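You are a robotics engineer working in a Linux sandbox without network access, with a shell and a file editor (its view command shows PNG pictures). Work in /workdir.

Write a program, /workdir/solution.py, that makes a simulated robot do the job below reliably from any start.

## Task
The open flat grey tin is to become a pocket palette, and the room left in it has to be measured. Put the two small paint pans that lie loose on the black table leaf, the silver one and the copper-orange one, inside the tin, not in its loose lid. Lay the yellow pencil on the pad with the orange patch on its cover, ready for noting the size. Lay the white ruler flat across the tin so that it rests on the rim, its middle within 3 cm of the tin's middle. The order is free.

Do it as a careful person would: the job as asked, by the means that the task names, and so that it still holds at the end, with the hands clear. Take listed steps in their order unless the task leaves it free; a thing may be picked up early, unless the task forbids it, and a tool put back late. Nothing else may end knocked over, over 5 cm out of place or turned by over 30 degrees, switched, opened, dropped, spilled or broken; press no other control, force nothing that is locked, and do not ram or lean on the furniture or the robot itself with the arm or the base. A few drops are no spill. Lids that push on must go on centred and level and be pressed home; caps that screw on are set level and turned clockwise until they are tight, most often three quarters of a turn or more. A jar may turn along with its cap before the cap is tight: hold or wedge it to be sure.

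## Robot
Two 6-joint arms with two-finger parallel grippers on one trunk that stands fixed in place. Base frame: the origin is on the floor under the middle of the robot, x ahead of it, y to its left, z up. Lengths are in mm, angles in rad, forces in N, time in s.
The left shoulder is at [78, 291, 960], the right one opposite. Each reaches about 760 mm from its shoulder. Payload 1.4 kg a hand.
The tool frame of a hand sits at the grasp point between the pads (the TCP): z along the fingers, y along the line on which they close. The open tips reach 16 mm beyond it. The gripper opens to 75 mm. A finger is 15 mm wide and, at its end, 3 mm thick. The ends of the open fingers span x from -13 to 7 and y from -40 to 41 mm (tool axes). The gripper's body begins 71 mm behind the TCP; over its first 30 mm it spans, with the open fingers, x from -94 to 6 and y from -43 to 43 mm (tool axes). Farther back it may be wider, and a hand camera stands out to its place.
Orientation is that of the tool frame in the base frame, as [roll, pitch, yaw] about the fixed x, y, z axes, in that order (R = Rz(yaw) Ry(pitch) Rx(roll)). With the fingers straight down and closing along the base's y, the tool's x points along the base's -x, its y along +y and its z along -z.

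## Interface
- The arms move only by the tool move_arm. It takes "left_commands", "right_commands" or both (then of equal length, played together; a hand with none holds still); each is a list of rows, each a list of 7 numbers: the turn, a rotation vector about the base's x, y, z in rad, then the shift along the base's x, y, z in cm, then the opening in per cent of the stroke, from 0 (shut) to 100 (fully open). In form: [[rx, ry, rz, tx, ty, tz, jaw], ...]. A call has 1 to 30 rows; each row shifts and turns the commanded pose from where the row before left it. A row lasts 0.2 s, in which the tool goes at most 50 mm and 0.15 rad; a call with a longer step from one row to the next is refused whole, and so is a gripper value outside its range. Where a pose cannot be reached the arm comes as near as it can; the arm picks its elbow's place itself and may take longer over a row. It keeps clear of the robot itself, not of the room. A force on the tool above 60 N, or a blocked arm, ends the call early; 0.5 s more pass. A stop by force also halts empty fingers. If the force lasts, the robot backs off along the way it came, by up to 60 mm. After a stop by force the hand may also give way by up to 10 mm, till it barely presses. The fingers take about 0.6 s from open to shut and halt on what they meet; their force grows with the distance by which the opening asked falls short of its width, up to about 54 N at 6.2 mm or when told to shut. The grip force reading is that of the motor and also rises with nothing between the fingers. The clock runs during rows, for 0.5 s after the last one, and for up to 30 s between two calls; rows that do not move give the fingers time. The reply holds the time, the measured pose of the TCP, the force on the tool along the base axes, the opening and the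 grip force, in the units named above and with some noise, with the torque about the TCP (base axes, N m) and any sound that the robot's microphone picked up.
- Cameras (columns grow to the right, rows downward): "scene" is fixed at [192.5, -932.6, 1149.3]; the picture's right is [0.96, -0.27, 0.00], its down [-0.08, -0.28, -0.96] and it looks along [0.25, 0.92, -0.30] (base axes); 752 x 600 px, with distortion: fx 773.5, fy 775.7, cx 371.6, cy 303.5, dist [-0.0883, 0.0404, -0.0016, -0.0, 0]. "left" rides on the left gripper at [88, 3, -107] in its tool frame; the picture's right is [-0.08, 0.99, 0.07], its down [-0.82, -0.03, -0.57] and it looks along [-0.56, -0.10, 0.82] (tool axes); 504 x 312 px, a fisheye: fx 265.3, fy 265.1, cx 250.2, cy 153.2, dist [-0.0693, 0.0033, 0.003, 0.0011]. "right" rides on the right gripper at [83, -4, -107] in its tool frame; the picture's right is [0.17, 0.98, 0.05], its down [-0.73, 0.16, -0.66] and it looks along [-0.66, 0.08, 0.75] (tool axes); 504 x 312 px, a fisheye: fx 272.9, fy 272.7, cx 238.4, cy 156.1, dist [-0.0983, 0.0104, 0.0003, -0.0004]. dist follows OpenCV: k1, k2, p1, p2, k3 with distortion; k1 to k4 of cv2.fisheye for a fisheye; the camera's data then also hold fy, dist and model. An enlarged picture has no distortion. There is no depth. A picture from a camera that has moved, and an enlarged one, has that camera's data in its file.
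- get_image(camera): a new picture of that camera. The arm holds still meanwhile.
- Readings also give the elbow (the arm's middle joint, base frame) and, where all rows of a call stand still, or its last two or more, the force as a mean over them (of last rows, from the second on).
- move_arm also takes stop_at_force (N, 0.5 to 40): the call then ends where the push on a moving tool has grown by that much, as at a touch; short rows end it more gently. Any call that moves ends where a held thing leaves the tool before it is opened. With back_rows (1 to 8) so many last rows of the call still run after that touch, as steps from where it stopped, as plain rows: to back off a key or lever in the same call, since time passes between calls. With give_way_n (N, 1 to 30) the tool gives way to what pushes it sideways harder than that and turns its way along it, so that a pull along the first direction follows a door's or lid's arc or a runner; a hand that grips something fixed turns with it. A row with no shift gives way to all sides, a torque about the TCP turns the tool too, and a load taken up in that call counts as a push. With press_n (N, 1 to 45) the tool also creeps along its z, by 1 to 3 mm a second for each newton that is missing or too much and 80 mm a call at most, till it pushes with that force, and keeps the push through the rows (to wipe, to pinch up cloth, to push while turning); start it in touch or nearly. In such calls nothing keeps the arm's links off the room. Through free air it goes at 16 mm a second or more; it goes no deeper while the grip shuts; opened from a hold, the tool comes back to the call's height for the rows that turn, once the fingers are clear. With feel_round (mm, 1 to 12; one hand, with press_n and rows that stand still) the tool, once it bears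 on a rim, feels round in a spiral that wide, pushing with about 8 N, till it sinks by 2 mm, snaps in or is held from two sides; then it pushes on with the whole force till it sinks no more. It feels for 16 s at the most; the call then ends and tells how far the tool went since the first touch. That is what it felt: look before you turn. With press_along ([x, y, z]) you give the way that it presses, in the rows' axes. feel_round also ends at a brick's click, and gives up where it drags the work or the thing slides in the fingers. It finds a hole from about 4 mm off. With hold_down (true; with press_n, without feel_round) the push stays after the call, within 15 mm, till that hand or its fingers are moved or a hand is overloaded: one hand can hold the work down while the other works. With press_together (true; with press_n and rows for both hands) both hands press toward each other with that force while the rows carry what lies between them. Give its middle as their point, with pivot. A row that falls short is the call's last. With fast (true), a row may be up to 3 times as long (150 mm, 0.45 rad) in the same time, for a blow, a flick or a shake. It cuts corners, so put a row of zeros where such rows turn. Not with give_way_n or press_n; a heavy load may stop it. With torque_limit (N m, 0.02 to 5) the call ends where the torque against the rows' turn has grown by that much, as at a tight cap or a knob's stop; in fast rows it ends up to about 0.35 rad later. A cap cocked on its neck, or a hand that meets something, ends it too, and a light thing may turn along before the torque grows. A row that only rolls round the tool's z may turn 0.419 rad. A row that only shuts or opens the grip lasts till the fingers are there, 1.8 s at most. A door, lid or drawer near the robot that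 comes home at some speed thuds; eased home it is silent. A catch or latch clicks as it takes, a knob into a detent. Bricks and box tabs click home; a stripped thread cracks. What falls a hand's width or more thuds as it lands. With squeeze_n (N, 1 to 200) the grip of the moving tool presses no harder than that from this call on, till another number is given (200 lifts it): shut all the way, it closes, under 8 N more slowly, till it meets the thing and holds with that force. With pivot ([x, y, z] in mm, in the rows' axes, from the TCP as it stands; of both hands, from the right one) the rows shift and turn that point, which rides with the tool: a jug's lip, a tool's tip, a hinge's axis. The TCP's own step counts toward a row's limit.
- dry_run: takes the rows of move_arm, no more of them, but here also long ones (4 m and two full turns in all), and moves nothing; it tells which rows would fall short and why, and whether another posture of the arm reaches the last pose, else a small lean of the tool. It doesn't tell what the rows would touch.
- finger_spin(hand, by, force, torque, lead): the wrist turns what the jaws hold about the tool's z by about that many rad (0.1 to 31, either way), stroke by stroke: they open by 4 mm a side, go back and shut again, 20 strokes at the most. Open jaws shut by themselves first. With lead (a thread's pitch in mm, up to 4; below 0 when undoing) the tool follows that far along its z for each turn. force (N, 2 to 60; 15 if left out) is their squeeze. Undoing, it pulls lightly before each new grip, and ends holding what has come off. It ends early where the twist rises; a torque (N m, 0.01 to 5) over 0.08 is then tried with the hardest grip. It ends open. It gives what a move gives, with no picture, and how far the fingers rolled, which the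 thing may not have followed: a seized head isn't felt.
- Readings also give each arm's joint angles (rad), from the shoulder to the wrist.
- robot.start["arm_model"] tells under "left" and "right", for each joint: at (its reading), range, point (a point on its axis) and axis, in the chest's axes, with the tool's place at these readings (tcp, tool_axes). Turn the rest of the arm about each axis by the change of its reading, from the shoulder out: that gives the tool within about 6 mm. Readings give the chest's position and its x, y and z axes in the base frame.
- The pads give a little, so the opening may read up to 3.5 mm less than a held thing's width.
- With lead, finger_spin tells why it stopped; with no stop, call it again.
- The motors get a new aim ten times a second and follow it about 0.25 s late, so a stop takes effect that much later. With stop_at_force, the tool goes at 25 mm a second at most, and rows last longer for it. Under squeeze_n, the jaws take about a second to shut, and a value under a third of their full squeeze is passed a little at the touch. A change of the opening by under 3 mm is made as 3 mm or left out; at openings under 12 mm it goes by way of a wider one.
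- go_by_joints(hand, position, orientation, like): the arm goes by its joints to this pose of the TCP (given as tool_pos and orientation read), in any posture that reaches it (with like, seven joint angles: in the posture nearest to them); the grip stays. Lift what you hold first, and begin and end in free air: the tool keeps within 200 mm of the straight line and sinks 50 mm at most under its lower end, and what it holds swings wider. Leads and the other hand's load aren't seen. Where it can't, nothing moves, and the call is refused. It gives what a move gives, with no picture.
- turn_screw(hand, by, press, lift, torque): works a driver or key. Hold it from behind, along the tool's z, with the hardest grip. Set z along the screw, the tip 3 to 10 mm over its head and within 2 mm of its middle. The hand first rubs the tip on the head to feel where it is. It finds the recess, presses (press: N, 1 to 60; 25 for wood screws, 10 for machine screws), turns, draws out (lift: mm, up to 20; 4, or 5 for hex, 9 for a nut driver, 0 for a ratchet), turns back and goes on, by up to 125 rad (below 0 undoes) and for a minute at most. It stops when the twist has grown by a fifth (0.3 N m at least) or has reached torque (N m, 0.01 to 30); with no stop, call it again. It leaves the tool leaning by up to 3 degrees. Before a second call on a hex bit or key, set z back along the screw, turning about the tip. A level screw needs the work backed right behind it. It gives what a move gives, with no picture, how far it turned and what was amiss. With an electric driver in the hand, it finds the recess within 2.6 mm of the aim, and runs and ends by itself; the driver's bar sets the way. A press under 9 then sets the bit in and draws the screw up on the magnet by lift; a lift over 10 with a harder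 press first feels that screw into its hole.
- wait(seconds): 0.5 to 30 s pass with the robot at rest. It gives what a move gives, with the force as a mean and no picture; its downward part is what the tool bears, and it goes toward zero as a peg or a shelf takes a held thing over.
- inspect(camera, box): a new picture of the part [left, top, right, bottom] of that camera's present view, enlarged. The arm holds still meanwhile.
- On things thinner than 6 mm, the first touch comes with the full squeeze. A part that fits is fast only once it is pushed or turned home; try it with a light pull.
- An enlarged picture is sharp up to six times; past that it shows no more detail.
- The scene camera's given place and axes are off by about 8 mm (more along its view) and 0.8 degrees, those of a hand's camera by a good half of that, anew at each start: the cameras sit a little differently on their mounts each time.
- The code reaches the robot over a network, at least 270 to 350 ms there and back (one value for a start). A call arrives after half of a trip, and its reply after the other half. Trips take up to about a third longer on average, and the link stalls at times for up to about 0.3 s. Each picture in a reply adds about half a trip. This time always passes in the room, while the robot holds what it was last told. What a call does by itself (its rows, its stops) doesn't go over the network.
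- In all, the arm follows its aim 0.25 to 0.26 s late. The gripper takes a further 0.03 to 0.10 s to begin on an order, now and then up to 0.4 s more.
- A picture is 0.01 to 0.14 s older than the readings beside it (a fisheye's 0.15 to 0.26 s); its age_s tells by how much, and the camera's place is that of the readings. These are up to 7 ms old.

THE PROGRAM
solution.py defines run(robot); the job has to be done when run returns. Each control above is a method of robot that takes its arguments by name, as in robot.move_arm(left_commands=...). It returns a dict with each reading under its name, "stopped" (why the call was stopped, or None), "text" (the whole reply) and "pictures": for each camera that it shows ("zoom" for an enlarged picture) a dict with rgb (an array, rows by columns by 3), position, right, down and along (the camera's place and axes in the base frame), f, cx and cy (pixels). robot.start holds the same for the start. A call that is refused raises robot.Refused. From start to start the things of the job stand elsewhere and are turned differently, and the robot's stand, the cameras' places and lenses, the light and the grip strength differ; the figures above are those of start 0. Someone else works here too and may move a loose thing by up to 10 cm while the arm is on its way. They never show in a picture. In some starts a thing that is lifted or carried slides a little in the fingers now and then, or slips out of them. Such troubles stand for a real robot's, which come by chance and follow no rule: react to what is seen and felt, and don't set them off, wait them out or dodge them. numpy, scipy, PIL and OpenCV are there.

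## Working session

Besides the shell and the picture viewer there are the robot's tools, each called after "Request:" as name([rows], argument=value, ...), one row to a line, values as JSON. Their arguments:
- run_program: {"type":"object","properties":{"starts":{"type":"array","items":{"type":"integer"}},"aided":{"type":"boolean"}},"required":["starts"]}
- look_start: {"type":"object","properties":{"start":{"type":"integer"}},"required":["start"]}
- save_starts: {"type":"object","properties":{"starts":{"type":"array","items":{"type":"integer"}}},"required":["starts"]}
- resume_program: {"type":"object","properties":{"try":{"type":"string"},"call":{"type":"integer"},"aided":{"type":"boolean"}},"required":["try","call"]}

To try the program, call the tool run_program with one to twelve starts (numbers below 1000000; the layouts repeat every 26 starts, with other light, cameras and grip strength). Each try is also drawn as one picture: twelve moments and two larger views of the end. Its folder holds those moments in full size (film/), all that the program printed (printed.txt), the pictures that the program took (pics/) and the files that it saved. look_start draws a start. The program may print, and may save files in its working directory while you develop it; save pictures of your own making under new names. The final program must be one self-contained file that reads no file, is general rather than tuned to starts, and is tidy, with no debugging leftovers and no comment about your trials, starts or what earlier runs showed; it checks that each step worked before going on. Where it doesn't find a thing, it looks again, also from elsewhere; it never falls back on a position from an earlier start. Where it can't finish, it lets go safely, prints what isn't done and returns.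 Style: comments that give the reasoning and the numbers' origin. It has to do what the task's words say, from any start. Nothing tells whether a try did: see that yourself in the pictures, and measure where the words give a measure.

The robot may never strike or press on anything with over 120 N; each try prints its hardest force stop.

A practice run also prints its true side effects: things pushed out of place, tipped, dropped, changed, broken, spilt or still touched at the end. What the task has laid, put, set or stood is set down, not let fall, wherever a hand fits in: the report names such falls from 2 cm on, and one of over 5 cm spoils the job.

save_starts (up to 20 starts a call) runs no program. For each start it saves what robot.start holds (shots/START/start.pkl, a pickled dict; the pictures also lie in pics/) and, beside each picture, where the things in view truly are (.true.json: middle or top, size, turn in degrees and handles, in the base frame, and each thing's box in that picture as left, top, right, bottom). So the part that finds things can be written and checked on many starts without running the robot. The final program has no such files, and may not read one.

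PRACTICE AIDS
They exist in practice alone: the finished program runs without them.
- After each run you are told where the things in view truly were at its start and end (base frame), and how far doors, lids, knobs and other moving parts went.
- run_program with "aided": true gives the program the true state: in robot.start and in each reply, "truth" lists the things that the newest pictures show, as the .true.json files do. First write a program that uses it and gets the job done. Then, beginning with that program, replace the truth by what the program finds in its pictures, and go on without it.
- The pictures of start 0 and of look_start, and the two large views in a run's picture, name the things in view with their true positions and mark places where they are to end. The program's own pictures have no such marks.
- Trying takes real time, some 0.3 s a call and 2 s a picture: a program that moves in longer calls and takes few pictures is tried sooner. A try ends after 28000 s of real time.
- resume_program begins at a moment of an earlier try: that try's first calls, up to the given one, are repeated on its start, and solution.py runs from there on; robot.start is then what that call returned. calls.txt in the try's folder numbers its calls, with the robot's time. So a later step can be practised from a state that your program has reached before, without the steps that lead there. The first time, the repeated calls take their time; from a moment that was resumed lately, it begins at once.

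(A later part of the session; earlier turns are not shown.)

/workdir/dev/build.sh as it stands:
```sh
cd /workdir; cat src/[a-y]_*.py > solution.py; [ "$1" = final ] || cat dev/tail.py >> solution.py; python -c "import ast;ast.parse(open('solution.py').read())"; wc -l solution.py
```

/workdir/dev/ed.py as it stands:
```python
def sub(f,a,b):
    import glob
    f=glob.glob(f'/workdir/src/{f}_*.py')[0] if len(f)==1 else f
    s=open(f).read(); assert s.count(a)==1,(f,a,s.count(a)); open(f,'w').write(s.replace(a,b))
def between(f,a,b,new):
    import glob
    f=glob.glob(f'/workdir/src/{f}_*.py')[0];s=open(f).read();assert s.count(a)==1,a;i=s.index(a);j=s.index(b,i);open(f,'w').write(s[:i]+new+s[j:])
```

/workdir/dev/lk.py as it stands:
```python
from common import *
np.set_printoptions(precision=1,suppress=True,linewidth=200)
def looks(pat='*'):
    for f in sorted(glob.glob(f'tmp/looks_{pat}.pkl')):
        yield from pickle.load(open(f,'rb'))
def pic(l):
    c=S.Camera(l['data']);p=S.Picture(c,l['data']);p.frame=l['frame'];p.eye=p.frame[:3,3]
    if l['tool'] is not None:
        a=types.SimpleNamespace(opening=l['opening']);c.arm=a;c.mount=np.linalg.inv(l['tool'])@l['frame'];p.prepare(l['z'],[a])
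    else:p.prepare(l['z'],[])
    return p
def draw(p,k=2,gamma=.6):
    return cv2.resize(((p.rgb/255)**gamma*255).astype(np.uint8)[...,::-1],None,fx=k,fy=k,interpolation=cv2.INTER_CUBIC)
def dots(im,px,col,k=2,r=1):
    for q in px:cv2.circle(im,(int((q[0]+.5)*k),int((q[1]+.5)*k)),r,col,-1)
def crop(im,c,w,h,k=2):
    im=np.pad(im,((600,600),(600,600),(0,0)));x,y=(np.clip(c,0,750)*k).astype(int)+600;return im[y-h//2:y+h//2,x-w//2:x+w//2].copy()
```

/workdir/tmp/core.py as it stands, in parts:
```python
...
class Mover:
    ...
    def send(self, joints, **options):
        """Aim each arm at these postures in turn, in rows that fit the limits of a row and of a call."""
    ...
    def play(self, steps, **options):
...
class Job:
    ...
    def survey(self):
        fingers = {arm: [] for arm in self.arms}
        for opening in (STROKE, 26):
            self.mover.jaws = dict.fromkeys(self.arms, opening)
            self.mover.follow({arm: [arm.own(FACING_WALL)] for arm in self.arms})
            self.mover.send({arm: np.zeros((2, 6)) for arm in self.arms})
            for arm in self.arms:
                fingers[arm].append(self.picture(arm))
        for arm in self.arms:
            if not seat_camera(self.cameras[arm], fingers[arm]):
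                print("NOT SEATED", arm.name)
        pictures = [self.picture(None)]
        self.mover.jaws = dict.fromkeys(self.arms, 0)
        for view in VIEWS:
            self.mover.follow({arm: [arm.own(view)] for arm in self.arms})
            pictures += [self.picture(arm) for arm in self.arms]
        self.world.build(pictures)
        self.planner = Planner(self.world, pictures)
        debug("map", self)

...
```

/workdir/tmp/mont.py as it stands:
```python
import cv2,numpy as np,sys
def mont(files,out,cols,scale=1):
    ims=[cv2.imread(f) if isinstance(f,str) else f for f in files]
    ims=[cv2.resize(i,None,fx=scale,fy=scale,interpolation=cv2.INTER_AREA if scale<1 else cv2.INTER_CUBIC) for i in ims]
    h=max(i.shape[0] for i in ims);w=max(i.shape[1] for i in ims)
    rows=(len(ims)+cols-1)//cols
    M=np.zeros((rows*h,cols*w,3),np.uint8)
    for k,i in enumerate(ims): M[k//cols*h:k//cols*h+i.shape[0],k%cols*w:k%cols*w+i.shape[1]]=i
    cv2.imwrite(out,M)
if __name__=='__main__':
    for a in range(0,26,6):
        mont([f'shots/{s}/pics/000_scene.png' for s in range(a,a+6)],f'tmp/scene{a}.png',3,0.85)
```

Request:
run_program(starts=[3,1,2], aided=true)

```text
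start 3: the program ran to its end; ended at 552 s after 400 calls; force stops 0; side effects: ruler lies in pencil tin, not on its rim; picture: runs/011_start3/film.png
truly, at the start (base frame, mm): metallic silver paint pan middle [562.0, -42.0, 791.0], turned -7.0 degrees; grey flat tin top [649.0, 19.0, 788.0], turned -4.0 degrees; metallic copper paint pan middle [530.0, 131.0, 791.0], turned 3.0 degrees; pencil middle [669.0, -302.0, 788.0], turned 70.0 degrees; hot pressed pocket pad middle [677.0, -129.0, 791.0]; white ruler middle [563.0, 228.0, 786.0], turned 6.0 degrees; grey flat tin middle [649.0, 19.0, 793.0], turned -4.0 degrees
truly, at the end (base frame, mm): metallic silver paint pan middle [562.0, -42.0, 791.0], turned -7.0 degrees; grey flat tin top [649.0, 19.0, 788.0], turned -4.0 degrees; metallic copper paint pan middle [530.0, 131.0, 791.0], turned 3.0 degrees; pencil middle [669.0, -302.0, 788.0], turned 70.0 degrees; hot pressed pocket pad middle [677.0, -129.0, 791.0]; white ruler middle [563.0, 228.0, 786.0], turned 6.0 degrees; grey flat tin middle [649.0, 19.0, 793.0], turned -4.0 degrees
sed the silver pan | fingers missed the silver pan | fingers missed the copper pan | fingers missed the copper pan | fingers missed the copper pan | fingers missed the copper pan | fingers missed the copper pan | fingers missed the copper pan | pencil? | pencil is nowhere to be seen | ruler? | ruler is nowhere to be seen | NOT DONE ['silver pan', 'copper pan', 'pencil', 'ruler'] | calls 400 cpu 72

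start 1: the program ran to its end; ended at 538 s after 387 calls; force stops 0; side effects: ruler lies in pencil tin, not on its rim; picture: runs/011_start1/film.png
truly, at the start (base frame, mm): metallic silver paint pan middle [498.0, 36.0, 791.0], turned 166.0 degrees; grey flat tin top [559.0, 205.0, 788.0], turned -72.0 degrees; metallic copper paint pan middle [453.0, 173.0, 791.0], turned -142.0 degrees; pencil middle [530.0, -295.0, 789.0], turned -31.0 degrees; hot pressed pocket pad middle [570.0, -127.0, 791.0]; white ruler middle [511.0, 285.0, 787.0], turned 9.0 degrees; grey flat tin middle [559.0, 205.0, 794.0], turned -72.0 degrees
truly, at the end (base frame, mm): metallic silver paint pan middle [498.0, 36.0, 791.0], turned 166.0 degrees; grey flat tin top [559.0, 205.0, 788.0], turned -72.0 degrees; metallic copper paint pan middle [453.0, 173.0, 791.0], turned -142.0 degrees; pencil middle [530.0, -295.0, 789.0], turned -31.0 degrees; hot pressed pocket pad middle [570.0, -127.0, 791.0]; white ruler middle [511.0, 285.0, 787.0], turned 9.0 degrees; grey flat tin middle [559.0, 205.0, 794.0], turned -72.0 degrees
 | and): the arm was blocked; the commanded pose is now the measured one) | fingers missed the copper pan | and): the arm was blocked; the commanded pose is now the measured one) | fingers missed the copper pan | fingers missed the copper pan | pencil? | pencil is nowhere to be seen | ruler? | ruler is nowhere to be seen | NOT DONE ['silver pan', 'copper pan', 'pencil', 'ruler'] | calls 387 cpu 63

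start 2: the program ran to its end; ended at 542 s after 365 calls; force stops 0; side effects: ruler lies in pencil tin, not on its rim; picture: runs/011_start2/film.png
truly, at the start (base frame, mm): metallic silver paint pan middle [520.0, -4.0, 787.0], turned -126.0 degrees; grey flat tin top [638.0, 136.0, 784.0], turned -89.0 degrees; metallic copper paint pan middle [554.0, 280.0, 787.0], turned -38.0 degrees; pencil middle [678.0, -210.0, 785.0], turned 31.0 degrees; hot pressed pocket pad middle [649.0, -48.0, 787.0]; white ruler middle [768.0, 333.0, 783.0], turned -2.0 degrees; grey flat tin middle [638.0, 136.0, 790.0], turned -89.0 degrees
truly, at the end (base frame, mm): metallic silver paint pan middle [520.0, -4.0, 787.0], turned -126.0 degrees; grey flat tin top [638.0, 136.0, 784.0], turned -89.0 degrees; metallic copper paint pan middle [554.0, 280.0, 787.0], turned -38.0 degrees; pencil middle [678.0, -210.0, 785.0], turned 31.0 degrees; hot pressed pocket pad middle [649.0, -48.0, 787.0]; white ruler middle [768.0, 333.0, 783.0], turned -2.0 degrees; grey flat tin middle [638.0, 136.0, 790.0], turned -89.0 degrees; pencil drawing block middle [817.0, 28.0, 785.0], turned -84.0 degrees; eraser middle [822.0, 149.0, 787.0], turned 15.0 degrees; water glass middle [857.0, -152.0, 827.0], turned -134.0 degrees; grey flat tin lid middle [845.0, 250.0, 785.0], turned -87.0 degrees
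truly, parts that move: lid stay turns from 0 (shut) to 145 (open) degrees: 145 at the start, 145 to 145 on the way, 145 at the end
sed the silver pan | fingers missed the silver pan | fingers missed the copper pan | fingers missed the copper pan | fingers missed the copper pan | fingers missed the copper pan | fingers missed the copper pan | fingers missed the copper pan | pencil? | pencil is nowhere to be seen | ruler? | ruler is nowhere to be seen | NOT DONE ['silver pan', 'copper pan', 'pencil', 'ruler'] | calls 365 cpu 64
```

```bash
cd /workdir && head -60 runs/011_start3/dbg.txt | cut -c1-220
```

```text
1   miss left 409.04 2.0 [-0.2 -0.2 -0.5  0.  -0.1 -0.2] True
1   miss right 409.04 2.01 [-2.3  0.5 -1.3  0.   0.   0.1] True
5     TEXT ['left hand out of reach, approached as far as the arm can: row 13 (row 13: joint 4 at its end (1 is at the shoulder); short by 15.0 mm and 0.087 rad)'] None
6     TEXT ['left hand out of reach, approached as far as the arm can: row 1 (row 1: joint 4 at its end (1 is at the shoulder); short by 19.0 mm and 0.122 rad)'] None
6   miss left 1492.86 0.81 [-232.8   -1.2  575.5    0.    -0.1 -212.7] True
6   miss right 1492.86 1.14 [-229.4    0.4  545.1   -0.2    0.4   96.6] True
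7     TEXT ["left hand out of reach, approached as far as the arm can: row 1 (row 1: the arm can't take that pose from this posture; short by 18.0 mm and 0.052 rad)"] None
NOT SEATED right
11     TEXT ["left hand out of reach, approached as far as the arm can: row 1 (row 1: the arm can't take that pose from this posture; short by 9.0 mm and 0.087 rad)"] None
12     TEXT ["left hand out of reach, approached as far as the arm can: row 2 (row 2: the arm can't take that pose from this posture; short by 20.0 mm and 0.087 rad)"] None
12   miss left 1146.74 0.06 [-167.1  154.7  651.7   -0.4   -0.1 -138. ] True
12   miss right 1146.74 1.22 [-159.1 -148.4  597.3   -0.2    0.2  153.1] True
15     TEXT ["left hand out of reach, approached as far as the arm can: row 1 (row 1: the arm can't take that pose from this posture; short by 13.0 mm and 0.035 rad)", "right hand out of reach, approached as far as the a
16     TEXT ['left hand out of reach, approached as far as the arm can: row 2 (row 2: joint 4 at its end (1 is at the shoulder); short by 27.0 mm and 0.07 rad)'] None
17   miss left 1120.08 0.35 [-275.7  125.8  693.   -50.2   -0.9 -141.1] True
17   miss right 1120.08 1.31 [-256.2 -120.9  618.2   47.9    3.6  146.2] True
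20     TEXT ["left hand out of reach, approached as far as the arm can: row 2 (row 2: the arm can't take that pose from this posture; short by 37.0 mm and 0.122 rad)", "right hand out of reach, approached as far as the a
21     TEXT ['left hand out of reach, approached as far as the arm can: row 2 (row 2: joint 4 at its end (1 is at the shoulder); short by 21.0 mm and 0.052 rad)'] None
22   miss left 1190.64 0.35 [-314.   118.5  695.     8.2   -2.8 -166.4] True
22   miss right 1190.64 1.28 [-277.4 -110.9  623.4   -9.8   -2.1  120.6] True
25     TEXT ["left hand out of reach, approached as far as the arm can: row 2 (row 2: the arm can't take that pose from this posture; short by 7.0 mm and 0.017 rad)"] None
26     TEXT ['left hand out of reach, approached as far as the arm can: row 3 (row 3: joint 4 at its end (1 is at the shoulder); short by 25.0 mm and 0.07 rad)'] None
27   miss left 1082.43 0.68 [-298.4  -19.7  693.3   11.1   -1.8 -149.6] True
27   miss right 1082.43 1.28 [-242.4   17.9  614.6  -13.    -1.2  140.8] True
30     TEXT ['right hand out of reach, approached as far as the arm can: row 2 (row 2: joint 6 at its end (1 is at the shoulder); short by 34.0 mm and 0.14 rad)'] None
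31     TEXT ['left hand out of reach, approached as far as the arm can: row 4 (row 4: joint 4 at its end (1 is at the shoulder); short by 20.0 mm and 0.07 rad)'] None
32   miss left 1171.2 0.8 [-333.8  -46.4  694.2   66.9   -1.3 -145.7] True
32   miss right 1171.2 1.36 [-253.    52.1  580.1  -65.1   -8.2  136.1] True
34 map z780.9 {'tin': [640.0, 31.0, 86.0], 'lid': [813.0, 209.0, 163.0], 'silver pan': [553.0, -36.0, 83.0], 'copper pan': [522.0, 139.0, 94.0], 'ruler': [556.0, 236.0, 6.0], 'pad': [668.0, -124.0, 13.0], 'plain block': 
34 plan silver pan 9.3 left [180.   -5.   14.3   0.   38.    9. ] False
35     TEXT ["right hand out of reach, approached as far as the arm can: row 3 (row 3: the arm can't take that pose from this posture; short by 20.0 mm and 0.087 rad)"] None
36     TEXT ['right hand out of reach, approached as far as the arm can: row 12 (row 12: joint 4 at its end (1 is at the shoulder); short by 18.0 mm and 0.087 rad)'] None
36   miss right 963.69 0.77 [-84.1  59.3 362.1  -5.4   1.6  86.2] True
37     TEXT ["left hand out of reach, approached as far as the arm can: row 3 (row 3: the arm can't take that pose from this posture; short by 38.0 mm and 0.122 rad)"] None
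38     TEXT ['left hand out of reach, approached as far as the arm can: row 5 (row 5: joint 4 at its end (1 is at the shoulder); short by 4.0 mm and 0.017 rad)'] None
39     TEXT ["left hand out of reach, approached as far as the arm can: row 2 (row 2: the arm can't take that pose from this posture; short by 5.0 mm and 0.017 rad)"] None
39   miss left 1644.61 0.09 [-373.7  283.3  775.3   68.2   -3.2 -174. ] True
40 look left z780.9 play 0.0 0 silver pan[553.  -35.6  83.  100.1 100.1   0.   -0.    0. ]
41     TEXT ["left hand out of reach, approached as far as the arm can: row 2 (row 2: the arm can't take that pose from this posture; short by 44.0 mm and 0.14 rad)"] None
42     TEXT ['left hand out of reach, approached as far as the arm can: row 2 (row 2: joint 4 at its end (1 is at the shoulder); short by 21.0 mm and 0.052 rad)'] None
43     TEXT ['left hand out of reach, approached as far as the arm can: row 1 (row 1: joint 4 at its end (1 is at the shoulder); short by 11.0 mm and 0.035 rad)'] None
43   miss left 1376.82 0.24 [-390.5  290.   811.    66.7    0.2 -175. ] True
44 look left z780.9 play 0.0 0 silver pan[553.  -35.6  83.  100.1 100.1   0.   -0.    0. ]
45     TEXT ["left hand out of reach, approached as far as the arm can: row 2 (row 2: the arm can't take that pose from this posture; short by 44.0 mm and 0.14 rad)"] None
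46     TEXT ['left hand out of reach, approached as far as the arm can: row 3 (row 3: joint 4 at its end (1 is at the shoulder); short by 20.0 mm and 0.07 rad)'] None
47     TEXT ['left hand out of reach, approached as far as the arm can: row 1 (row 1: joint 4 at its end (1 is at the shoulder); short by 7.0 mm and 0.0 rad)'] None
47   miss left 1808.88 0.31 [-399.8  299.3  839.6   64.4    3.7 -175.7] False
48     TEXT ["left hand out of reach, approached as far as the arm can: row 1 (row 1: the arm can't take that pose from this posture; short by 11.0 mm and 0.035 rad)"] None
48   touch [-413.8  309.5  867.1   64.1    7.  -180.5] 27.5
48 gripped 867.09 43.7
50     TEXT ["left hand out of reach, approached as far as the arm can: row 1 (row 1: the arm can't take that pose from this posture; short by 31.0 mm and 0.07 rad)"] None
51     TEXT ['left hand out of reach, approached as far as the arm can: row 26 (row 26: joint 1 at its end (1 is at the shoulder); short by 3.0 mm and 0.07 rad)'] None
52     TEXT ['left hand out of reach, approached as far as the arm can: row 1 (row 1: joint 1 at its end (1 is at the shoulder); short by 3.0 mm and 0.035 rad)'] None
52   miss left 1978.63 0.46 [  67.9   16.4  -45.6 -187.7   -0.1   -1. ] True
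SETBACK the fingers missed the silver pan
52 plan silver pan 9.29 left [180.   -5.   14.3   0.   38.    9. ] False
53     TEXT ['right hand out of reach, approached as far as the arm can: row 11 (row 11: the arm is stretched; short by 12.0 mm and 0.052 rad)'] None
54   miss right 603.85 0.77 [-149.8   91.5  654.1   -5.1    6.2  156.9] True
55     TEXT ['left hand out of reach, approached as far as the arm can: row 1 (row 1: joint 1 at its end (1 is at the shoulder); short by 2.0 mm and 0.087 rad)'] None
56     TEXT ['left hand out of reach, approached as far as the arm can: row 4 (row 4: joint 4 at its end (1 is at the shoulder); short by 7.0 mm and 0.052 rad)'] None
```

```bash
cd /workdir && grep -h "stopped\|blocked" runs/011_start*/dbg.txt | cut -c1-420 | sort | uniq -c | sort -rn | head -5
cat > tmp/e.py <<'E'
import sys;sys.path.insert(0,'dev')
from ed import *
sub('e',"self.mover.send({arm: np.zeros((2, 6)) for arm in self.arms})","self.mover.play({arm: np.zeros((2, 6)) for arm in self.arms})")
E
python tmp/e.py && sh dev/build.sh; rm -rf runs/011_start{2,3}; du -sh runs tmp; df -h . | tail -1
```

```text
      1 SETBACK a move was stopped (stopped in row 3 (left hand): the arm was blocked; the commanded pose is now the measured one)
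      1 SETBACK a move was stopped (stopped in row 1 (left hand): the arm was blocked; the commanded pose is now the measured one)
      1 180     TEXT ['left hand out of reach, approached as far as the arm can: row 2 (row 2: joint 3, 4 at its end (1 is at the shoulder); short by 10.0 mm and 0.035 rad)', 'stops so far: 2', 'stopped in row 3 (left hand): the arm was blocked; the commanded pose is now the measured one'] stopped in row 3 (left hand): the arm was blocked; the commanded pose is now the measured one
      1 160     TEXT ['stops so far: 1', 'stopped in row 1 (left hand): the arm was blocked; the commanded pose is now the measured one'] stopped in row 1 (left hand): the arm was blocked; the commanded pose is now the measured one
1553 solution.py
593M	runs
152M	tmp
/dev/vda        252G  2.3G   79G   3% /
```

Request:
run_program(starts=[3,1,2], aided=true)

```text
start 3: the program ran to its end; ended at 253 s after 109 calls; force stops 0; side effects: none; picture: runs/012_start3/film.png
truly, at the start (base frame, mm): metallic silver paint pan middle [562.0, -42.0, 791.0], turned -7.0 degrees; grey flat tin top [649.0, 19.0, 788.0], turned -4.0 degrees; metallic copper paint pan middle [530.0, 131.0, 791.0], turned 3.0 degrees; pencil middle [669.0, -302.0, 788.0], turned 70.0 degrees; hot pressed pocket pad middle [677.0, -129.0, 791.0]; white ruler middle [563.0, 228.0, 786.0], turned 6.0 degrees; grey flat tin middle [649.0, 19.0, 793.0], turned -4.0 degrees
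truly, at the end (base frame, mm): metallic silver paint pan middle [658.0, 42.0, 795.0], turned 87.0 degrees; grey flat tin top [657.0, 16.0, 788.0], turned -4.0 degrees; metallic copper paint pan middle [657.0, -5.0, 795.0], turned 71.0 degrees; pencil middle [674.0, -132.0, 800.0], turned 28.0 degrees; hot pressed pocket pad middle [677.0, -129.0, 791.0]; white ruler middle [657.0, 16.0, 803.0], turned -13.0 degrees; grey flat tin middle [657.0, 16.0, 793.0], turned -4.0 degrees
truly, parts that move: lid stay turns from 0 (shut) to 145 (open) degrees: 145 at the start, 145 to 145 on the way, 145 at the end; lid stay turns from 0 (shut) to 145 (open) degrees: 145 at the start, 145 to 145 on the way, 145 at the end; lid stay turns from 0 (shut) to 145 (open) degrees: 145 at the start, 145 to 145 on the way, 145 at the end; first elastic loop slides from 0 (shut) to 5 (open) mm: -0 at the start, -0 to -0 on the way, -0 at the end; second elastic loop slides from 0 (shut) to 5 (open) mm: -0 at the start, -0 to -0 on the way, -0 at the end; third elastic loop slides from 0 (shut) to 5 (open) mm: -0 at the start, -0 to -0 on the way, -0 at the end; fifth elastic loop slides from 0 (shut) to 5 (open) mm: -0 at the start, -0 to -0 on the way, -0 at the end
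ruler? | NOT DONE [] | calls 109 cpu 28

start 1: the program ran to its end; ended at 240 s after 103 calls; force stops 0; side effects: none; picture: runs/012_start1/film.png
truly, at the start (base frame, mm): metallic silver paint pan middle [498.0, 36.0, 791.0], turned 166.0 degrees; grey flat tin top [559.0, 205.0, 788.0], turned -72.0 degrees; metallic copper paint pan middle [453.0, 173.0, 791.0], turned -142.0 degrees; pencil middle [530.0, -295.0, 789.0], turned -31.0 degrees; hot pressed pocket pad middle [570.0, -127.0, 791.0]; white ruler middle [511.0, 285.0, 787.0], turned 9.0 degrees; grey flat tin middle [559.0, 205.0, 794.0], turned -72.0 degrees
truly, at the end (base frame, mm): metallic silver paint pan middle [539.0, 201.0, 795.0], turned -163.0 degrees; grey flat tin top [562.0, 206.0, 788.0], turned -72.0 degrees; metallic copper paint pan middle [585.0, 214.0, 795.0], turned -147.0 degrees; pencil middle [564.0, -123.0, 799.0], turned -30.0 degrees; hot pressed pocket pad middle [570.0, -127.0, 791.0]; white ruler middle [565.0, 211.0, 804.0], turned -42.0 degrees; grey flat tin middle [562.0, 206.0, 794.0], turned -72.0 degrees
truly, parts that move: lid stay turns from 0 (shut) to 145 (open) degrees: 145 at the start, 145 to 145 on the way, 145 at the end; lid stay turns from 0 (shut) to 145 (open) degrees: 145 at the start, 145 to 145 on the way, 145 at the end; lid stay turns from 0 (shut) to 145 (open) degrees: 145 at the start, 145 to 145 on the way, 145 at the end
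NOT DONE [] | calls 103 cpu 33

start 2: the program ran to its end; ended at 626 s after 242 calls; force stops 0; side effects: ruler lies in pencil tin, not on its rim; picture: runs/012_start2/film.png
truly, at the start (base frame, mm): metallic silver paint pan middle [520.0, -4.0, 787.0], turned -126.0 degrees; grey flat tin top [638.0, 136.0, 784.0], turned -89.0 degrees; metallic copper paint pan middle [554.0, 280.0, 787.0], turned -38.0 degrees; pencil middle [678.0, -210.0, 785.0], turned 31.0 degrees; hot pressed pocket pad middle [649.0, -48.0, 787.0]; white ruler middle [768.0, 333.0, 783.0], turned -2.0 degrees; grey flat tin middle [638.0, 136.0, 790.0], turned -89.0 degrees
truly, at the end (base frame, mm): metallic silver paint pan middle [609.0, 135.0, 791.0], turned -89.0 degrees; grey flat tin top [638.0, 136.0, 784.0], turned -89.0 degrees; metallic copper paint pan middle [552.0, 260.0, 788.0], turned -43.0 degrees; pencil middle [639.0, -51.0, 796.0], turned 16.0 degrees; hot pressed pocket pad middle [650.0, -47.0, 787.0]; white ruler middle [768.0, 333.0, 783.0], turned -2.0 degrees; grey flat tin middle [638.0, 136.0, 790.0], turned -89.0 degrees
truly, parts that move: snap hook gate turns from 0 (shut) to 28 (open) degrees: -0 at the start, -0 to -0 on the way, -0 at the end; lid stay turns from 0 (shut) to 145 (open) degrees: 145 at the start, 145 to 145 on the way, 145 at the end; lid stay turns from 0 (shut) to 145 (open) degrees: 145 at the start, 145 to 145 on the way, 145 at the end; lid stay turns from 0 (shut) to 145 (open) degrees: 145 at the start, 145 to 145 on the way, 145 at the end; mister pump button slides from 0 (shut) to 6 (open) mm: -0 at the start, -0 to -0 on the way, -0 at the end
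tin? | tin? | tin? | tin? | tin? | tin? | ruler? | ruler? | ruler? | ruler? | ruler? | ruler? | NOT DONE ['copper pan', 'ruler'] | calls 242 cpu 63
```

```bash
cd /workdir && cat runs/012_start3/dbg.txt | cut -c1-170 | sed -e 's/  */ /g' | sed -n '13,400p'
```

```text
22 miss left 346.28 0.92 [ 0.8 -1.1 0.3 0.1 0. 0. ] True
22 miss right 346.28 0.92 [-0.9 -0.5 -0.5 0. 0.2 0. ] True
24 map z784.8 {'tin': [645.0, 15.0, 86.0], 'lid': [823.0, 176.0, 163.0], 'silver pan': [558.0, -45.0, 83.0], 'copper pan': [528.0, 128.0, 93.0], 'ruler': [561.0, 224.0, 6
24 plan silver pan 10.71 left [180. 0. 14.3 0. 42. 9. ] False
25 miss right 429.14 1.39 [ 0.8 0.4 -1.5 0.4 -0.1 0.1] True
26 miss left 536.37 0.37 [ 0.3 -1. 1.6 0.1 0. 0.2] True
27 seek silver pan 1.0 1.0 [2 2]
27 look left z785.1 play 0.3 5 silver pan[558. -44.8 83.2 99.7 99.5 0. -0. -0. ]
28 miss left 24.34 0.47 [-2.5 2.1 -8.3 -0. -0.8 -0.6] True
29 miss left 10.35 0.44 [ 2.6 -0.4 5.7 -0. 0.5 0.3] True
30 seek silver pan 1.0 1.0 [2 2]
30 look left z785.9 play 0.7 3 silver pan[557.9 -44.8 83.2 99.7 98.8 0. -0. -0. ]
31 miss left 31.19 0.52 [ 0.1 -0.4 0.8 0.2 -0.1 -0. ] False
32 touch [ 0.4 -0.1 0.2 0.2 -0.2 -0. ] -0.58
33 TRUE metallic silver paint pan [562. -42. 791. -7. 0.] -> [564. -42. 791. 9. 0.]
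33 gripped 0.22 24.8
34 TRUE metallic silver paint pan [564. -42. 791. 9. 0.] -> [564. -42. 821. 9. 0.]
34 miss left 33.79 0.41 [ 0.6 0.5 -2.2 0. -0.2 -0.1] True
35 look left z785.9 play 0.6 3
35 place 0.5 [641.1 42.7 805.7 -0.1 -0. 0.7]
36 TRUE metallic silver paint pan [564. -42. 821. 9. 0.] -> [651. 44. 821. 86. 1.]
36 miss left 437.07 0.51 [-0.3 -0.9 0.4 -0.3 -0. -0.1] True
37 seek tin 1.0 0.85 [2 2]
37 look left z786.0 play 0.6 3 tin[645.2 15.3 85.8 100.5 101.2 0. 0. -0. ]
37 place 0.56 [641.1 42.7 805.7 -0.1 -0. 0.7]
38 TRUE metallic silver paint pan [651. 44. 821. 86. 1.] -> [650. 45. 795. 86. 1.]
38 miss left 31.25 0.58 [-0.8 -0.7 3.6 -0.2 -0. -0. ] False
39 TRUE metallic silver paint pan [650. 45. 795. 86. 1.] -> [652. 44. 795. 86. 1.]
39 TRUE grey flat tin [649. 19. 793. -4. 0.] -> [651. 19. 793. -4. 0.]
39 touch [ 1.1 -2.2 3.4 -0.3 -0.3 0.6] -0.24
39 set down 3.37 24.8
42 miss left 55.0 0.47 [-0.6 0.8 -3.4 0. 0.1 -0. ] True
43 seek silver pan 0.97 0.97 [2 2]
43 seek tin 1.0 0.8 [2 2]
43 look left z786.7 play 1.1 4 tin[647.2 15.3 85.2 100.6 100.8 0. 0. -0. ] silver pan[647.9 41.2 176. 99.3 100.4 3.5 -0. 0. ]
43 plan copper pan 10.12 left [180. -5. 0. 0. 42. 9.] False
44 miss left 617.03 1.04 [ 0.1 -1.6 0.9 0. -0.2 0. ] True
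45 seek copper pan 1.0 1.0 [2 2]
45 look left z787.1 play 1.1 4 copper pan[527. 127.6 93.2 100.6 100. 0. -0. 0. ]
46 miss left 27.07 1.1 [-0.5 -0.3 -1.5 -0.1 -0.1 -0.2] True
47 seek copper pan 1.0 1.0 [2 2]
47 look left z787.1 play 0.2 1 copper pan[526.9 127.6 93.4 100.6 99.9 0. -0. 0. ]
48 miss left 23.08 1.14 [-0.3 -1.1 2.3 0.1 0.1 -0.2] False
49 touch [-0.3 -2. 0.3 -0.1 0.1 -0.1] -2.01
50 touch [-0.3 -2.8 0.1 -0.1 0.1 -0.1] -0.21
51 gripped 0.13 24.8
52 TRUE metallic copper paint pan [530. 131. 791. 3. 0.] -> [529. 132. 817. 3. 0.]
52 miss left 33.87 1.1 [-1.3 -0.1 -6. 0. -0.2 -0.1] True
53 look left z787.2 play 0.6 1
53 place 2.48 [636.2 -2.2 806.9 -0.3 -0. 0.7]
54 TRUE metallic copper paint pan [529. 132. 817. 3. 0.] -> [652. -2. 824. 70. 3.]
54 miss left 403.4 0.34 [ 0.8 -0.9 1. -0.2 0.2 0.3] True
55 seek tin 1.0 0.86 [2 2]
55 look left z787.1 play 1.2 3 tin[646.9 15.4 85.3 100.8 101.6 0. 0. -0. ]
55 place 2.54 [636. -2.3 806.9 -0.3 -0. 0.7]
56 TRUE metallic silver paint pan [652. 44. 795. 86. 1.] -> [657. 42. 795. 87. 0.]
56 TRUE metallic copper paint pan [652. -2. 824. 70. 3.] -> [655. -3. 795. 71. 1.]
56 TRUE grey flat tin [651. 19. 793. -4. 0.] -> [656. 16. 793. -4. 0.]
56 miss left 32.47 0.42 [ 3.3 -2. 2.3 0.2 0.1 1.1] False
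57 TRUE metallic copper paint pan [655. -3. 795. 71. 1.] -> [658. -5. 795. 71. 1.]
57 touch [ 6.1 -3.4 1.9 0.2 0.1 1.7] -0.43
57 set down 1.9 24.8
60 miss left 56.05 0.38 [-1.1 0.3 -7.8 -0. 0.1 -0.6] True
61 seek copper pan 0.94 0.94 [2 2]
61 seek tin 1.0 0.88 [2 2]
61 look left z787.2 play 0.9 4 tin[652.2 12.4 85.9 100.5 101.3 0. 0. -0. ] copper pan[651.5 -7.6 160.5 100.3 100.5 3.5 0. 0. ]
61 plan pencil 11.14 right [ 0. -15. -25.2 -5.7 38. 9. ] False
62 miss left 644.79 1.45 [-0.5 -1.1 -0.4 -0.1 0. 0.1] True
63 miss right 549.03 0.39 [-0.8 -1.1 2.9 -0.2 -0.2 0. ] True
64 seek pencil 1.0 1.0 [2 2]
64 look right z787.3 play 0.6 3 pencil[ 664.7 -298.6 69.9 94.7 99.1 0. 0. -0. ]
65 miss right 31.13 0.43 [ 1.1 -1.3 3.4 -0.2 -0.2 0.1] True
66 seek pencil 1.0 1.0 [2 2]
66 look right z787.1 play 0.6 3 pencil[ 664.9 -298.5 69.9 94.5 98.2 0. 0. 0. ]
67 miss right 28.95 0.49 [-1.2 -1.3 2.8 -0.1 0. -0.3] False
68 touch [-1.1 -2.3 2.6 -0.2 0.1 -0.3] -0.2
69 TRUE pencil [ 669. -302. 788. 70. 0.] -> [ 677. -303. 788. 45. 15.]
69 gripped 2.55 5.2
70 TRUE pencil [ 677. -303. 788. 45. 15.] -> [ 678. -303. 818. 45. 15.]
70 miss right 31.09 0.37 [ 0.9 -1.2 -0.1 -0.2 0.1 0. ] True
71 look right z787.1 play 0.9 4
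71 place 0.1 [ 650.4 -141. 817.3 0.5 -0.1 0.7]
72 TRUE pencil [ 678. -303. 818. 45. 15.] -> [ 672. -132. 822. 28. 15.]
72 miss right 197.94 0.53 [-0. -0.3 1.5 -0.1 -0.2 -0. ] True
73 seek pad 1.0 0.9 [2 2]
73 look right z787.3 play 0.2 4 pad[ 670.8 -132.3 13.1 100.6 101.2 -0. -0. -0. ]
73 place 0.1 [ 650.3 -141. 817.5 0.5 -0.1 0.7]
74 TRUE pencil [ 672. -132. 822. 28. 15.] -> [ 672. -132. 801. 28. 15.]
74 miss right 24.17 0.59 [-0.6 -1.1 2.6 -0.1 -0.1 0.1] False
75 TRUE pencil [ 672. -132. 801. 28. 15.] -> [ 672. -132. 799. 28. 15.]
75 touch [ 0.5 -1.8 1.2 -0.3 -0.2 0.3] -1.46
76 touch [ 1.4 -2. 1.1 -0.3 -0.3 0.4] -0.09
76 set down 1.07 5.2
77 TRUE pencil [ 672. -132. 799. 28. 15.] -> [ 674. -132. 800. 28. 15.]
78 TRUE pencil [ 674. -132. 800. 28. 15.] -> [ 674. -132. 800. 28. 12.]
79 miss right 55.0 0.44 [-1.7 -0.3 -8.3 0.1 0.1 -0.7] True
80 seek pencil 1.0 0.9 [2 2]
80 seek pad 1.0 0.79 [2 2]
80 look right z787.0 play 1.5 6 pad[ 670.9 -132.2 13.2 101.2 101.3 -0. -0. -0. ] pencil[ 675. -130.8 28.3 96.1 98.6 11.5 0. 0. ]
80 plan ruler 7.34 left [ 0. -30. 0. 0. 38. 9.] False
81 miss right 565.09 1.39 [ 0.3 1.7 -0.5 -0. -0. -0. ] True
82 miss left 436.7 1.61 [-0. -0.8 1.1 0. 0.1 -0.2] True
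83 seek ruler 1.0 0.68 [1 2]
83 look left z786.2 play 1.3 2 ruler[559.1 223.1 5.8 99.6 99.5 -0. -0. 0. ]
84 miss left 27.88 1.65 [-0.7 -0.7 -0.8 -0.1 0.2 -0.1] True
85 seek ruler 1.0 0.76 [1 2]
85 look left z785.6 play 0.8 2 ruler[559. 223.2 5.8 99.5 99.4 -0. -0. 0. ]
86 miss left 24.01 1.68 [-1. 0.2 0.5 -0. 0.2 -0.1] False
87 touch [-1. 0.4 0.2 -0. 0.2 -0.1] -0.3
88 gripped 0.23 31.1
89 TRUE white ruler [563. 228. 786. 6. 0.] -> [561. 228. 814. 6. 1.]
89 miss left 33.77 1.64 [-1.7 -0.4 -4.3 -0.1 0.2 -0.4] True
90 look left z785.7 play 0.5 1
90 place 0.24 [615.2 21.2 819.8 -0.2 0. 0.7]
91 TRUE white ruler [561. 228. 814. 6. 1.] -> [658. 16. 819. -13. 0.]
91 miss left 243.1 0.5 [ 0.4 -1.5 -0.5 0.3 0.1 0.1] True
92 seek tin 0.95 0.58 [2 2]
92 look left z785.9 play 0.8 2 tin[651.4 12.2 86. 100.6 101.5 0. 0. -0. ]
92 place 0.29 [615.2 21.2 820.1 -0.2 0. 0.7]
93 TRUE white ruler [658. 16. 819. -13. 0.] -> [657. 16. 804. -13. 1.]
93 miss left 16.86 0.57 [ 0.3 0.7 -0.1 -0. 0.2 0.2] False
94 touch [ 0.6 0.3 -0.2 0.1 0.2 0.3] -0.12
94 set down -0.18 31.1
97 miss left 55.0 0.36 [ 1. -0.1 2.1 -0. -0.1 0.3] True
98 seek ruler 1.0 0.45 [0 2]
98 seek tin 0.98 0.73 [2 2]
98 look left z785.8 play 0.7 3 tin[651.5 12. 86. 100.3 100.6 0. 0. -0. ]
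SETBACK the ruler did not show where expected
99 miss left 234.37 0.27 [ 2. -2.2 -1. 0.1 -0.2 0.1] True
100 look left z786.0 play 1.3 4
101 miss left 260.3 0.34 [ 0.3 -1.6 1.2 0.2 0.1 0.1] True
102 look left z786.1 play 0.8 4
102 candidate ruler [652.2 9.5 -0.2 1. 1. 17.5 0. 0. ] 1.0 0.83 1
102 found ruler [652.4 12.1 -13.8 100. 100. 17.4 -0. 1.8]
103 miss left 528.07 1.43 [ 0.6 -0.7 -1.3 -0. -0.1 0. ] True
104 miss right 345.72 0.32 [ 0.7 -0.8 -0.3 -0.2 0.1 -0.1] True
105 seek pencil 1.0 0.9 [2 2]
105 seek pad 1.0 0.94 [2 2]
105 look right z785.1 play 0.7 4 pad[ 670.6 -132.3 13.2 101.1 101.6 -0. -0. -0. ] pencil[ 674.5 -131.1 28.3 95.4 97.5 11.5 -0. -0. ]
106 miss right 347.81 1.37 [ 0.3 0.3 -0.4 0.2 0.1 -0.2] True
107 miss left 415.83 0.34 [ 1.4 -2.1 2.1 0.2 -0.1 0.3] True
108 seek ruler 1.0 0.77 [1 2]
108 seek tin 0.98 0.74 [2 2]
108 look left z784.9 play 1.3 5 tin[651.7 11.5 85.9 100.2 100.7 0. 0. -0. ] silver pan[646.3 41. 176. 99.4 100.4 3.5 -0. 0. ] copper pan[650.7 -8. 16
109 miss left 418.73 1.43 [-1.3 -2.6 -0.2 -0.2 -0.1 -0.2] True
NOT DONE []
calls 109 cpu 28
```

```bash
cd /workdir && cat > dev/d.sh <<'E'
#!/bin/sh
# d.sh run from to : compact dbg between call numbers
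awk -v a=${2:-24} -v b=${3:-9999} '{n=($1+0>0)?$1+0:n} n>=a&&n<=b' runs/$1/dbg.txt | grep -v "${4:- miss }" | sed -e 's/  */ /g' -e 's/metallic //' -e 's/ paint pan//' -e 's/\. /  /g' -e 's/  */ /g' | cut -c1-190
E
chmod +x dev/d.sh; dev/d.sh 012_start2 24 85; dev/d.sh 012_start2 195 225
```

```text
24 map z781.3 {'tin': [636.0, 136.0, 1.0], 'lid': [842.0, 251.0, 2.0], 'silver pan': [518.0, -3.0, 144.0], 'copper pan': [552.0, 280.0, 51.0], 'ruler': [765.0, 333.0, 178.0], 'pad': [647.0, 
24 plan silver pan 4.39 left [180 0 0 0 26 9.] False
27 seek silver pan 1.0 1.0 [2 2]
27 look left z781.4 play 0.4 5 silver pan[518.2 -3 143.9 100.2 100.5 0 0 0 ]
29 seek silver pan 1.0 1.0 [2 2]
29 look left z781.3 play 0.3 4 silver pan[518.4 -3 143.8 100 100.2 -0 0 0 ]
31 touch [-0.4 1.1 1.7 0.1 0.1 0.1] -1.69
32 touch [-0.3 1.5 1 0.1 0.1 0.1] -0.69
33 gripped 1.02 25.1
34 TRUE silver [ 520 -4 787 -126 0.] -> [ 519 -3 814 -126 1.]
35 look left z781.4 play 1.2 3
35 place 2.19 [603.8 136.3 802.6 0 -0 0.5]
36 TRUE silver [ 519 -3 814 -126 1.] -> [611 133 824 -90 2.]
37 seek tin 1.0 0.74 [1 2]
37 look left z781.5 play 0.8 5 tin[636.7 136.7 0.7 101 100.8 0 -0 0 ]
37 place 2.3 [604 136.4 802.7 0 -0 0.5]
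38 TRUE silver [611 133 824 -90 2.] -> [609 135 792 -89 1.]
39 touch [-2.5 -1.4 1.3 -0.2 0.2 -0.2] -0.01
39 set down 1.33 25.1
43 seek silver pan 1.0 1.0 [2 2]
43 seek tin 1.0 0.86 [2 2]
43 look left z781.6 play 1.0 7 tin[636.5 136.5 0.6 100.5 100.9 0 -0 0 ] silver pan[ 607.4 135.5 -179.5 100.9 100.2 3.5 0 -0 ]
43 plan copper pan 8.12 left [ 0 0 0 0 38 9.] False
45 seek copper pan 1.0 1.0 [2 2]
45 look left z782.0 play 0.3 2 copper pan[552 280.8 51.4 100.2 100.6 0 -0 0 ]
47 seek copper pan 1.0 1.0 [2 2]
47 look left z782.4 play 0.3 3 copper pan[552.1 280.9 51.4 100 100.4 0 0 0 ]
49 touch [ 0.1 -1.5 0.7 -0.1 -0.4 -0.2] -0.9
50 gripped 0.73 24.8
51 TRUE copper [554 280 787 -38 0.] -> [552 281 815 -38 1.]
52 look left z782.4 play 1.1 2
52 place 2.5 [655.7 136.5 803.2 0 0 0.7]
53 TRUE copper [552 281 815 -38 1.] -> [665 138 823 -89 2.]
54 seek tin 1.0 0.59 [0 2]
54 look left z782.1 play 1.2 3
SETBACK the tin did not show where expected
55 TRUE copper [665 138 823 -89 2.] -> [664 138 820 -89 1.]
56 TRUE copper [664 138 820 -89 1.] -> [552 278 816 -39 1.]
57 TRUE copper [552 278 816 -39 1.] -> [552 278 788 -39 0.]
58 touch [-1.8 -1.2 -0.6 -0.3 0 -0.1] -1.01
63 look left z782.3 play 1.3 5
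65 look left z782.3 play 1.4 3
65 candidate tin [636.2 136.3 0 1 1 0 -0 0 ] 1.0 0.86 1
65 found tin [636.3 135.9 0.7 100.6 100.9 0 -0 0 ]
65 plan copper pan 7.54 left [ 0 0 0 0 38 9.] False
67 seek copper pan 1.0 1.0 [2 2]
67 look left z782.4 play 0.7 3 copper pan[550.4 278.6 51 99.9 100.5 0 0 -0 ]
69 seek copper pan 1.0 1.0 [2 2]
69 look left z782.4 play 0.7 2 copper pan[550.3 278.7 51.1 99.7 100.2 -0 0 0 ]
71 touch [-0.8 -0.2 0.8 -0.2 0.1 -0.1] -1.31
72 touch [-0.8 0.1 0.7 -0.2 0.1 -0.1] -0.1
73 gripped 0.71 24.8
74 TRUE copper [552 278 788 -39 0.] -> [551 279 816 -39 1.]
75 look left z782.4 play 0.2 1
75 place 2.13 [655.9 136.1 803 0 0 0.7]
76 TRUE copper [551 279 816 -39 1.] -> [663 139 823 -89 2.]
77 seek tin 1.0 0.59 [0 2]
77 look left z782.3 play 1.2 3
SETBACK the tin did not show where expected
78 TRUE copper [663 139 823 -89 2.] -> [661 139 818 -89 1.]
79 TRUE copper [661 139 818 -89 1.] -> [549 275 817 -39 1.]
80 TRUE copper [549 275 817 -39 1.] -> [551 275 789 -39 0.]
81 touch [-1.2 -1.7 -0 -0.3 0.2 -0 ] -1.71
82 touch [-1.2 -1.7 -0.1 -0.3 0.2 -0 ] -0.1
198 seek pencil 1.0 0.73 [1 2]
198 seek pad 1.0 0.8 [2 2]
198 look right z781.9 play 0.8 4 pad[646.9 -46.9 1.1 101.8 102 -0 -0 0 ] pencil[644.8 -48.2 16.2 101.3 99.2 11.5 -0 0 ]
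201 look left z782.0 play 0.7 4
203 look left z782.1 play 0.9 4
203 candidate tin [635.6 135.7 0 1 1 0 -0 -0 ] 1.0 0.86 1
203 found tin [635.5 135.4 0.7 100.5 100.7 0 -0 -0 ]
203 plan ruler 17.76 left [180 -60 0 0 42 9.] False
205 seek ruler 1.0 0.58 [0 2]
205 look left z781.9 play 0.2 2
SETBACK the ruler did not show where expected
207 look left z781.9 play 1.2 5
209 look left z782.0 play 0.5 4
209 candidate ruler [765.6 330.6 3.1 1 1 0 0 0 ] 1.0 0.89 1
209 found ruler [764.9 332 178.2 100 100.4 0 -0 -0 ]
209 plan ruler 17.9 left [180 -60 0 0 42 9.] False
211 seek ruler 1.0 0.59 [0 2]
211 look left z781.9 play 0.9 2
SETBACK the ruler did not show where expected
213 look left z781.9 play 0.8 5
215 look left z782.0 play 0.3 4
215 candidate ruler [764.7 331.9 3.1 1 1 0 0 -0 ] 1.0 0.86 1
215 found ruler [764.8 332 178.3 100 100 0 0 -0 ]
215 plan ruler 17.87 left [180 -60 0 0 42 9.] False
217 seek ruler 1.0 0.61 [0 2]
217 look left z782.0 play 0.7 2
SETBACK the ruler did not show where expected
219 look left z782.0 play 0.8 5
221 look left z782.1 play 0.6 4
221 candidate ruler [764.7 331.9 3.1 1 1 0 0 -0 ] 1.0 0.86 1
221 found ruler [764.8 331.9 178.3 100 100.3 -0 0 -0 ]
221 plan ruler 17.89 left [180 -60 0 0 42 9.] False
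223 seek ruler 1.0 0.59 [0 2]
223 look left z782.1 play 0.5 2
SETBACK the ruler did not show where expected
225 look left z782.1 play 1.1 4
```

```bash
cd /workdir && python dev/show.py 012_start2:54,205 012_start3:98,83 full
```

```text
(no output)
```

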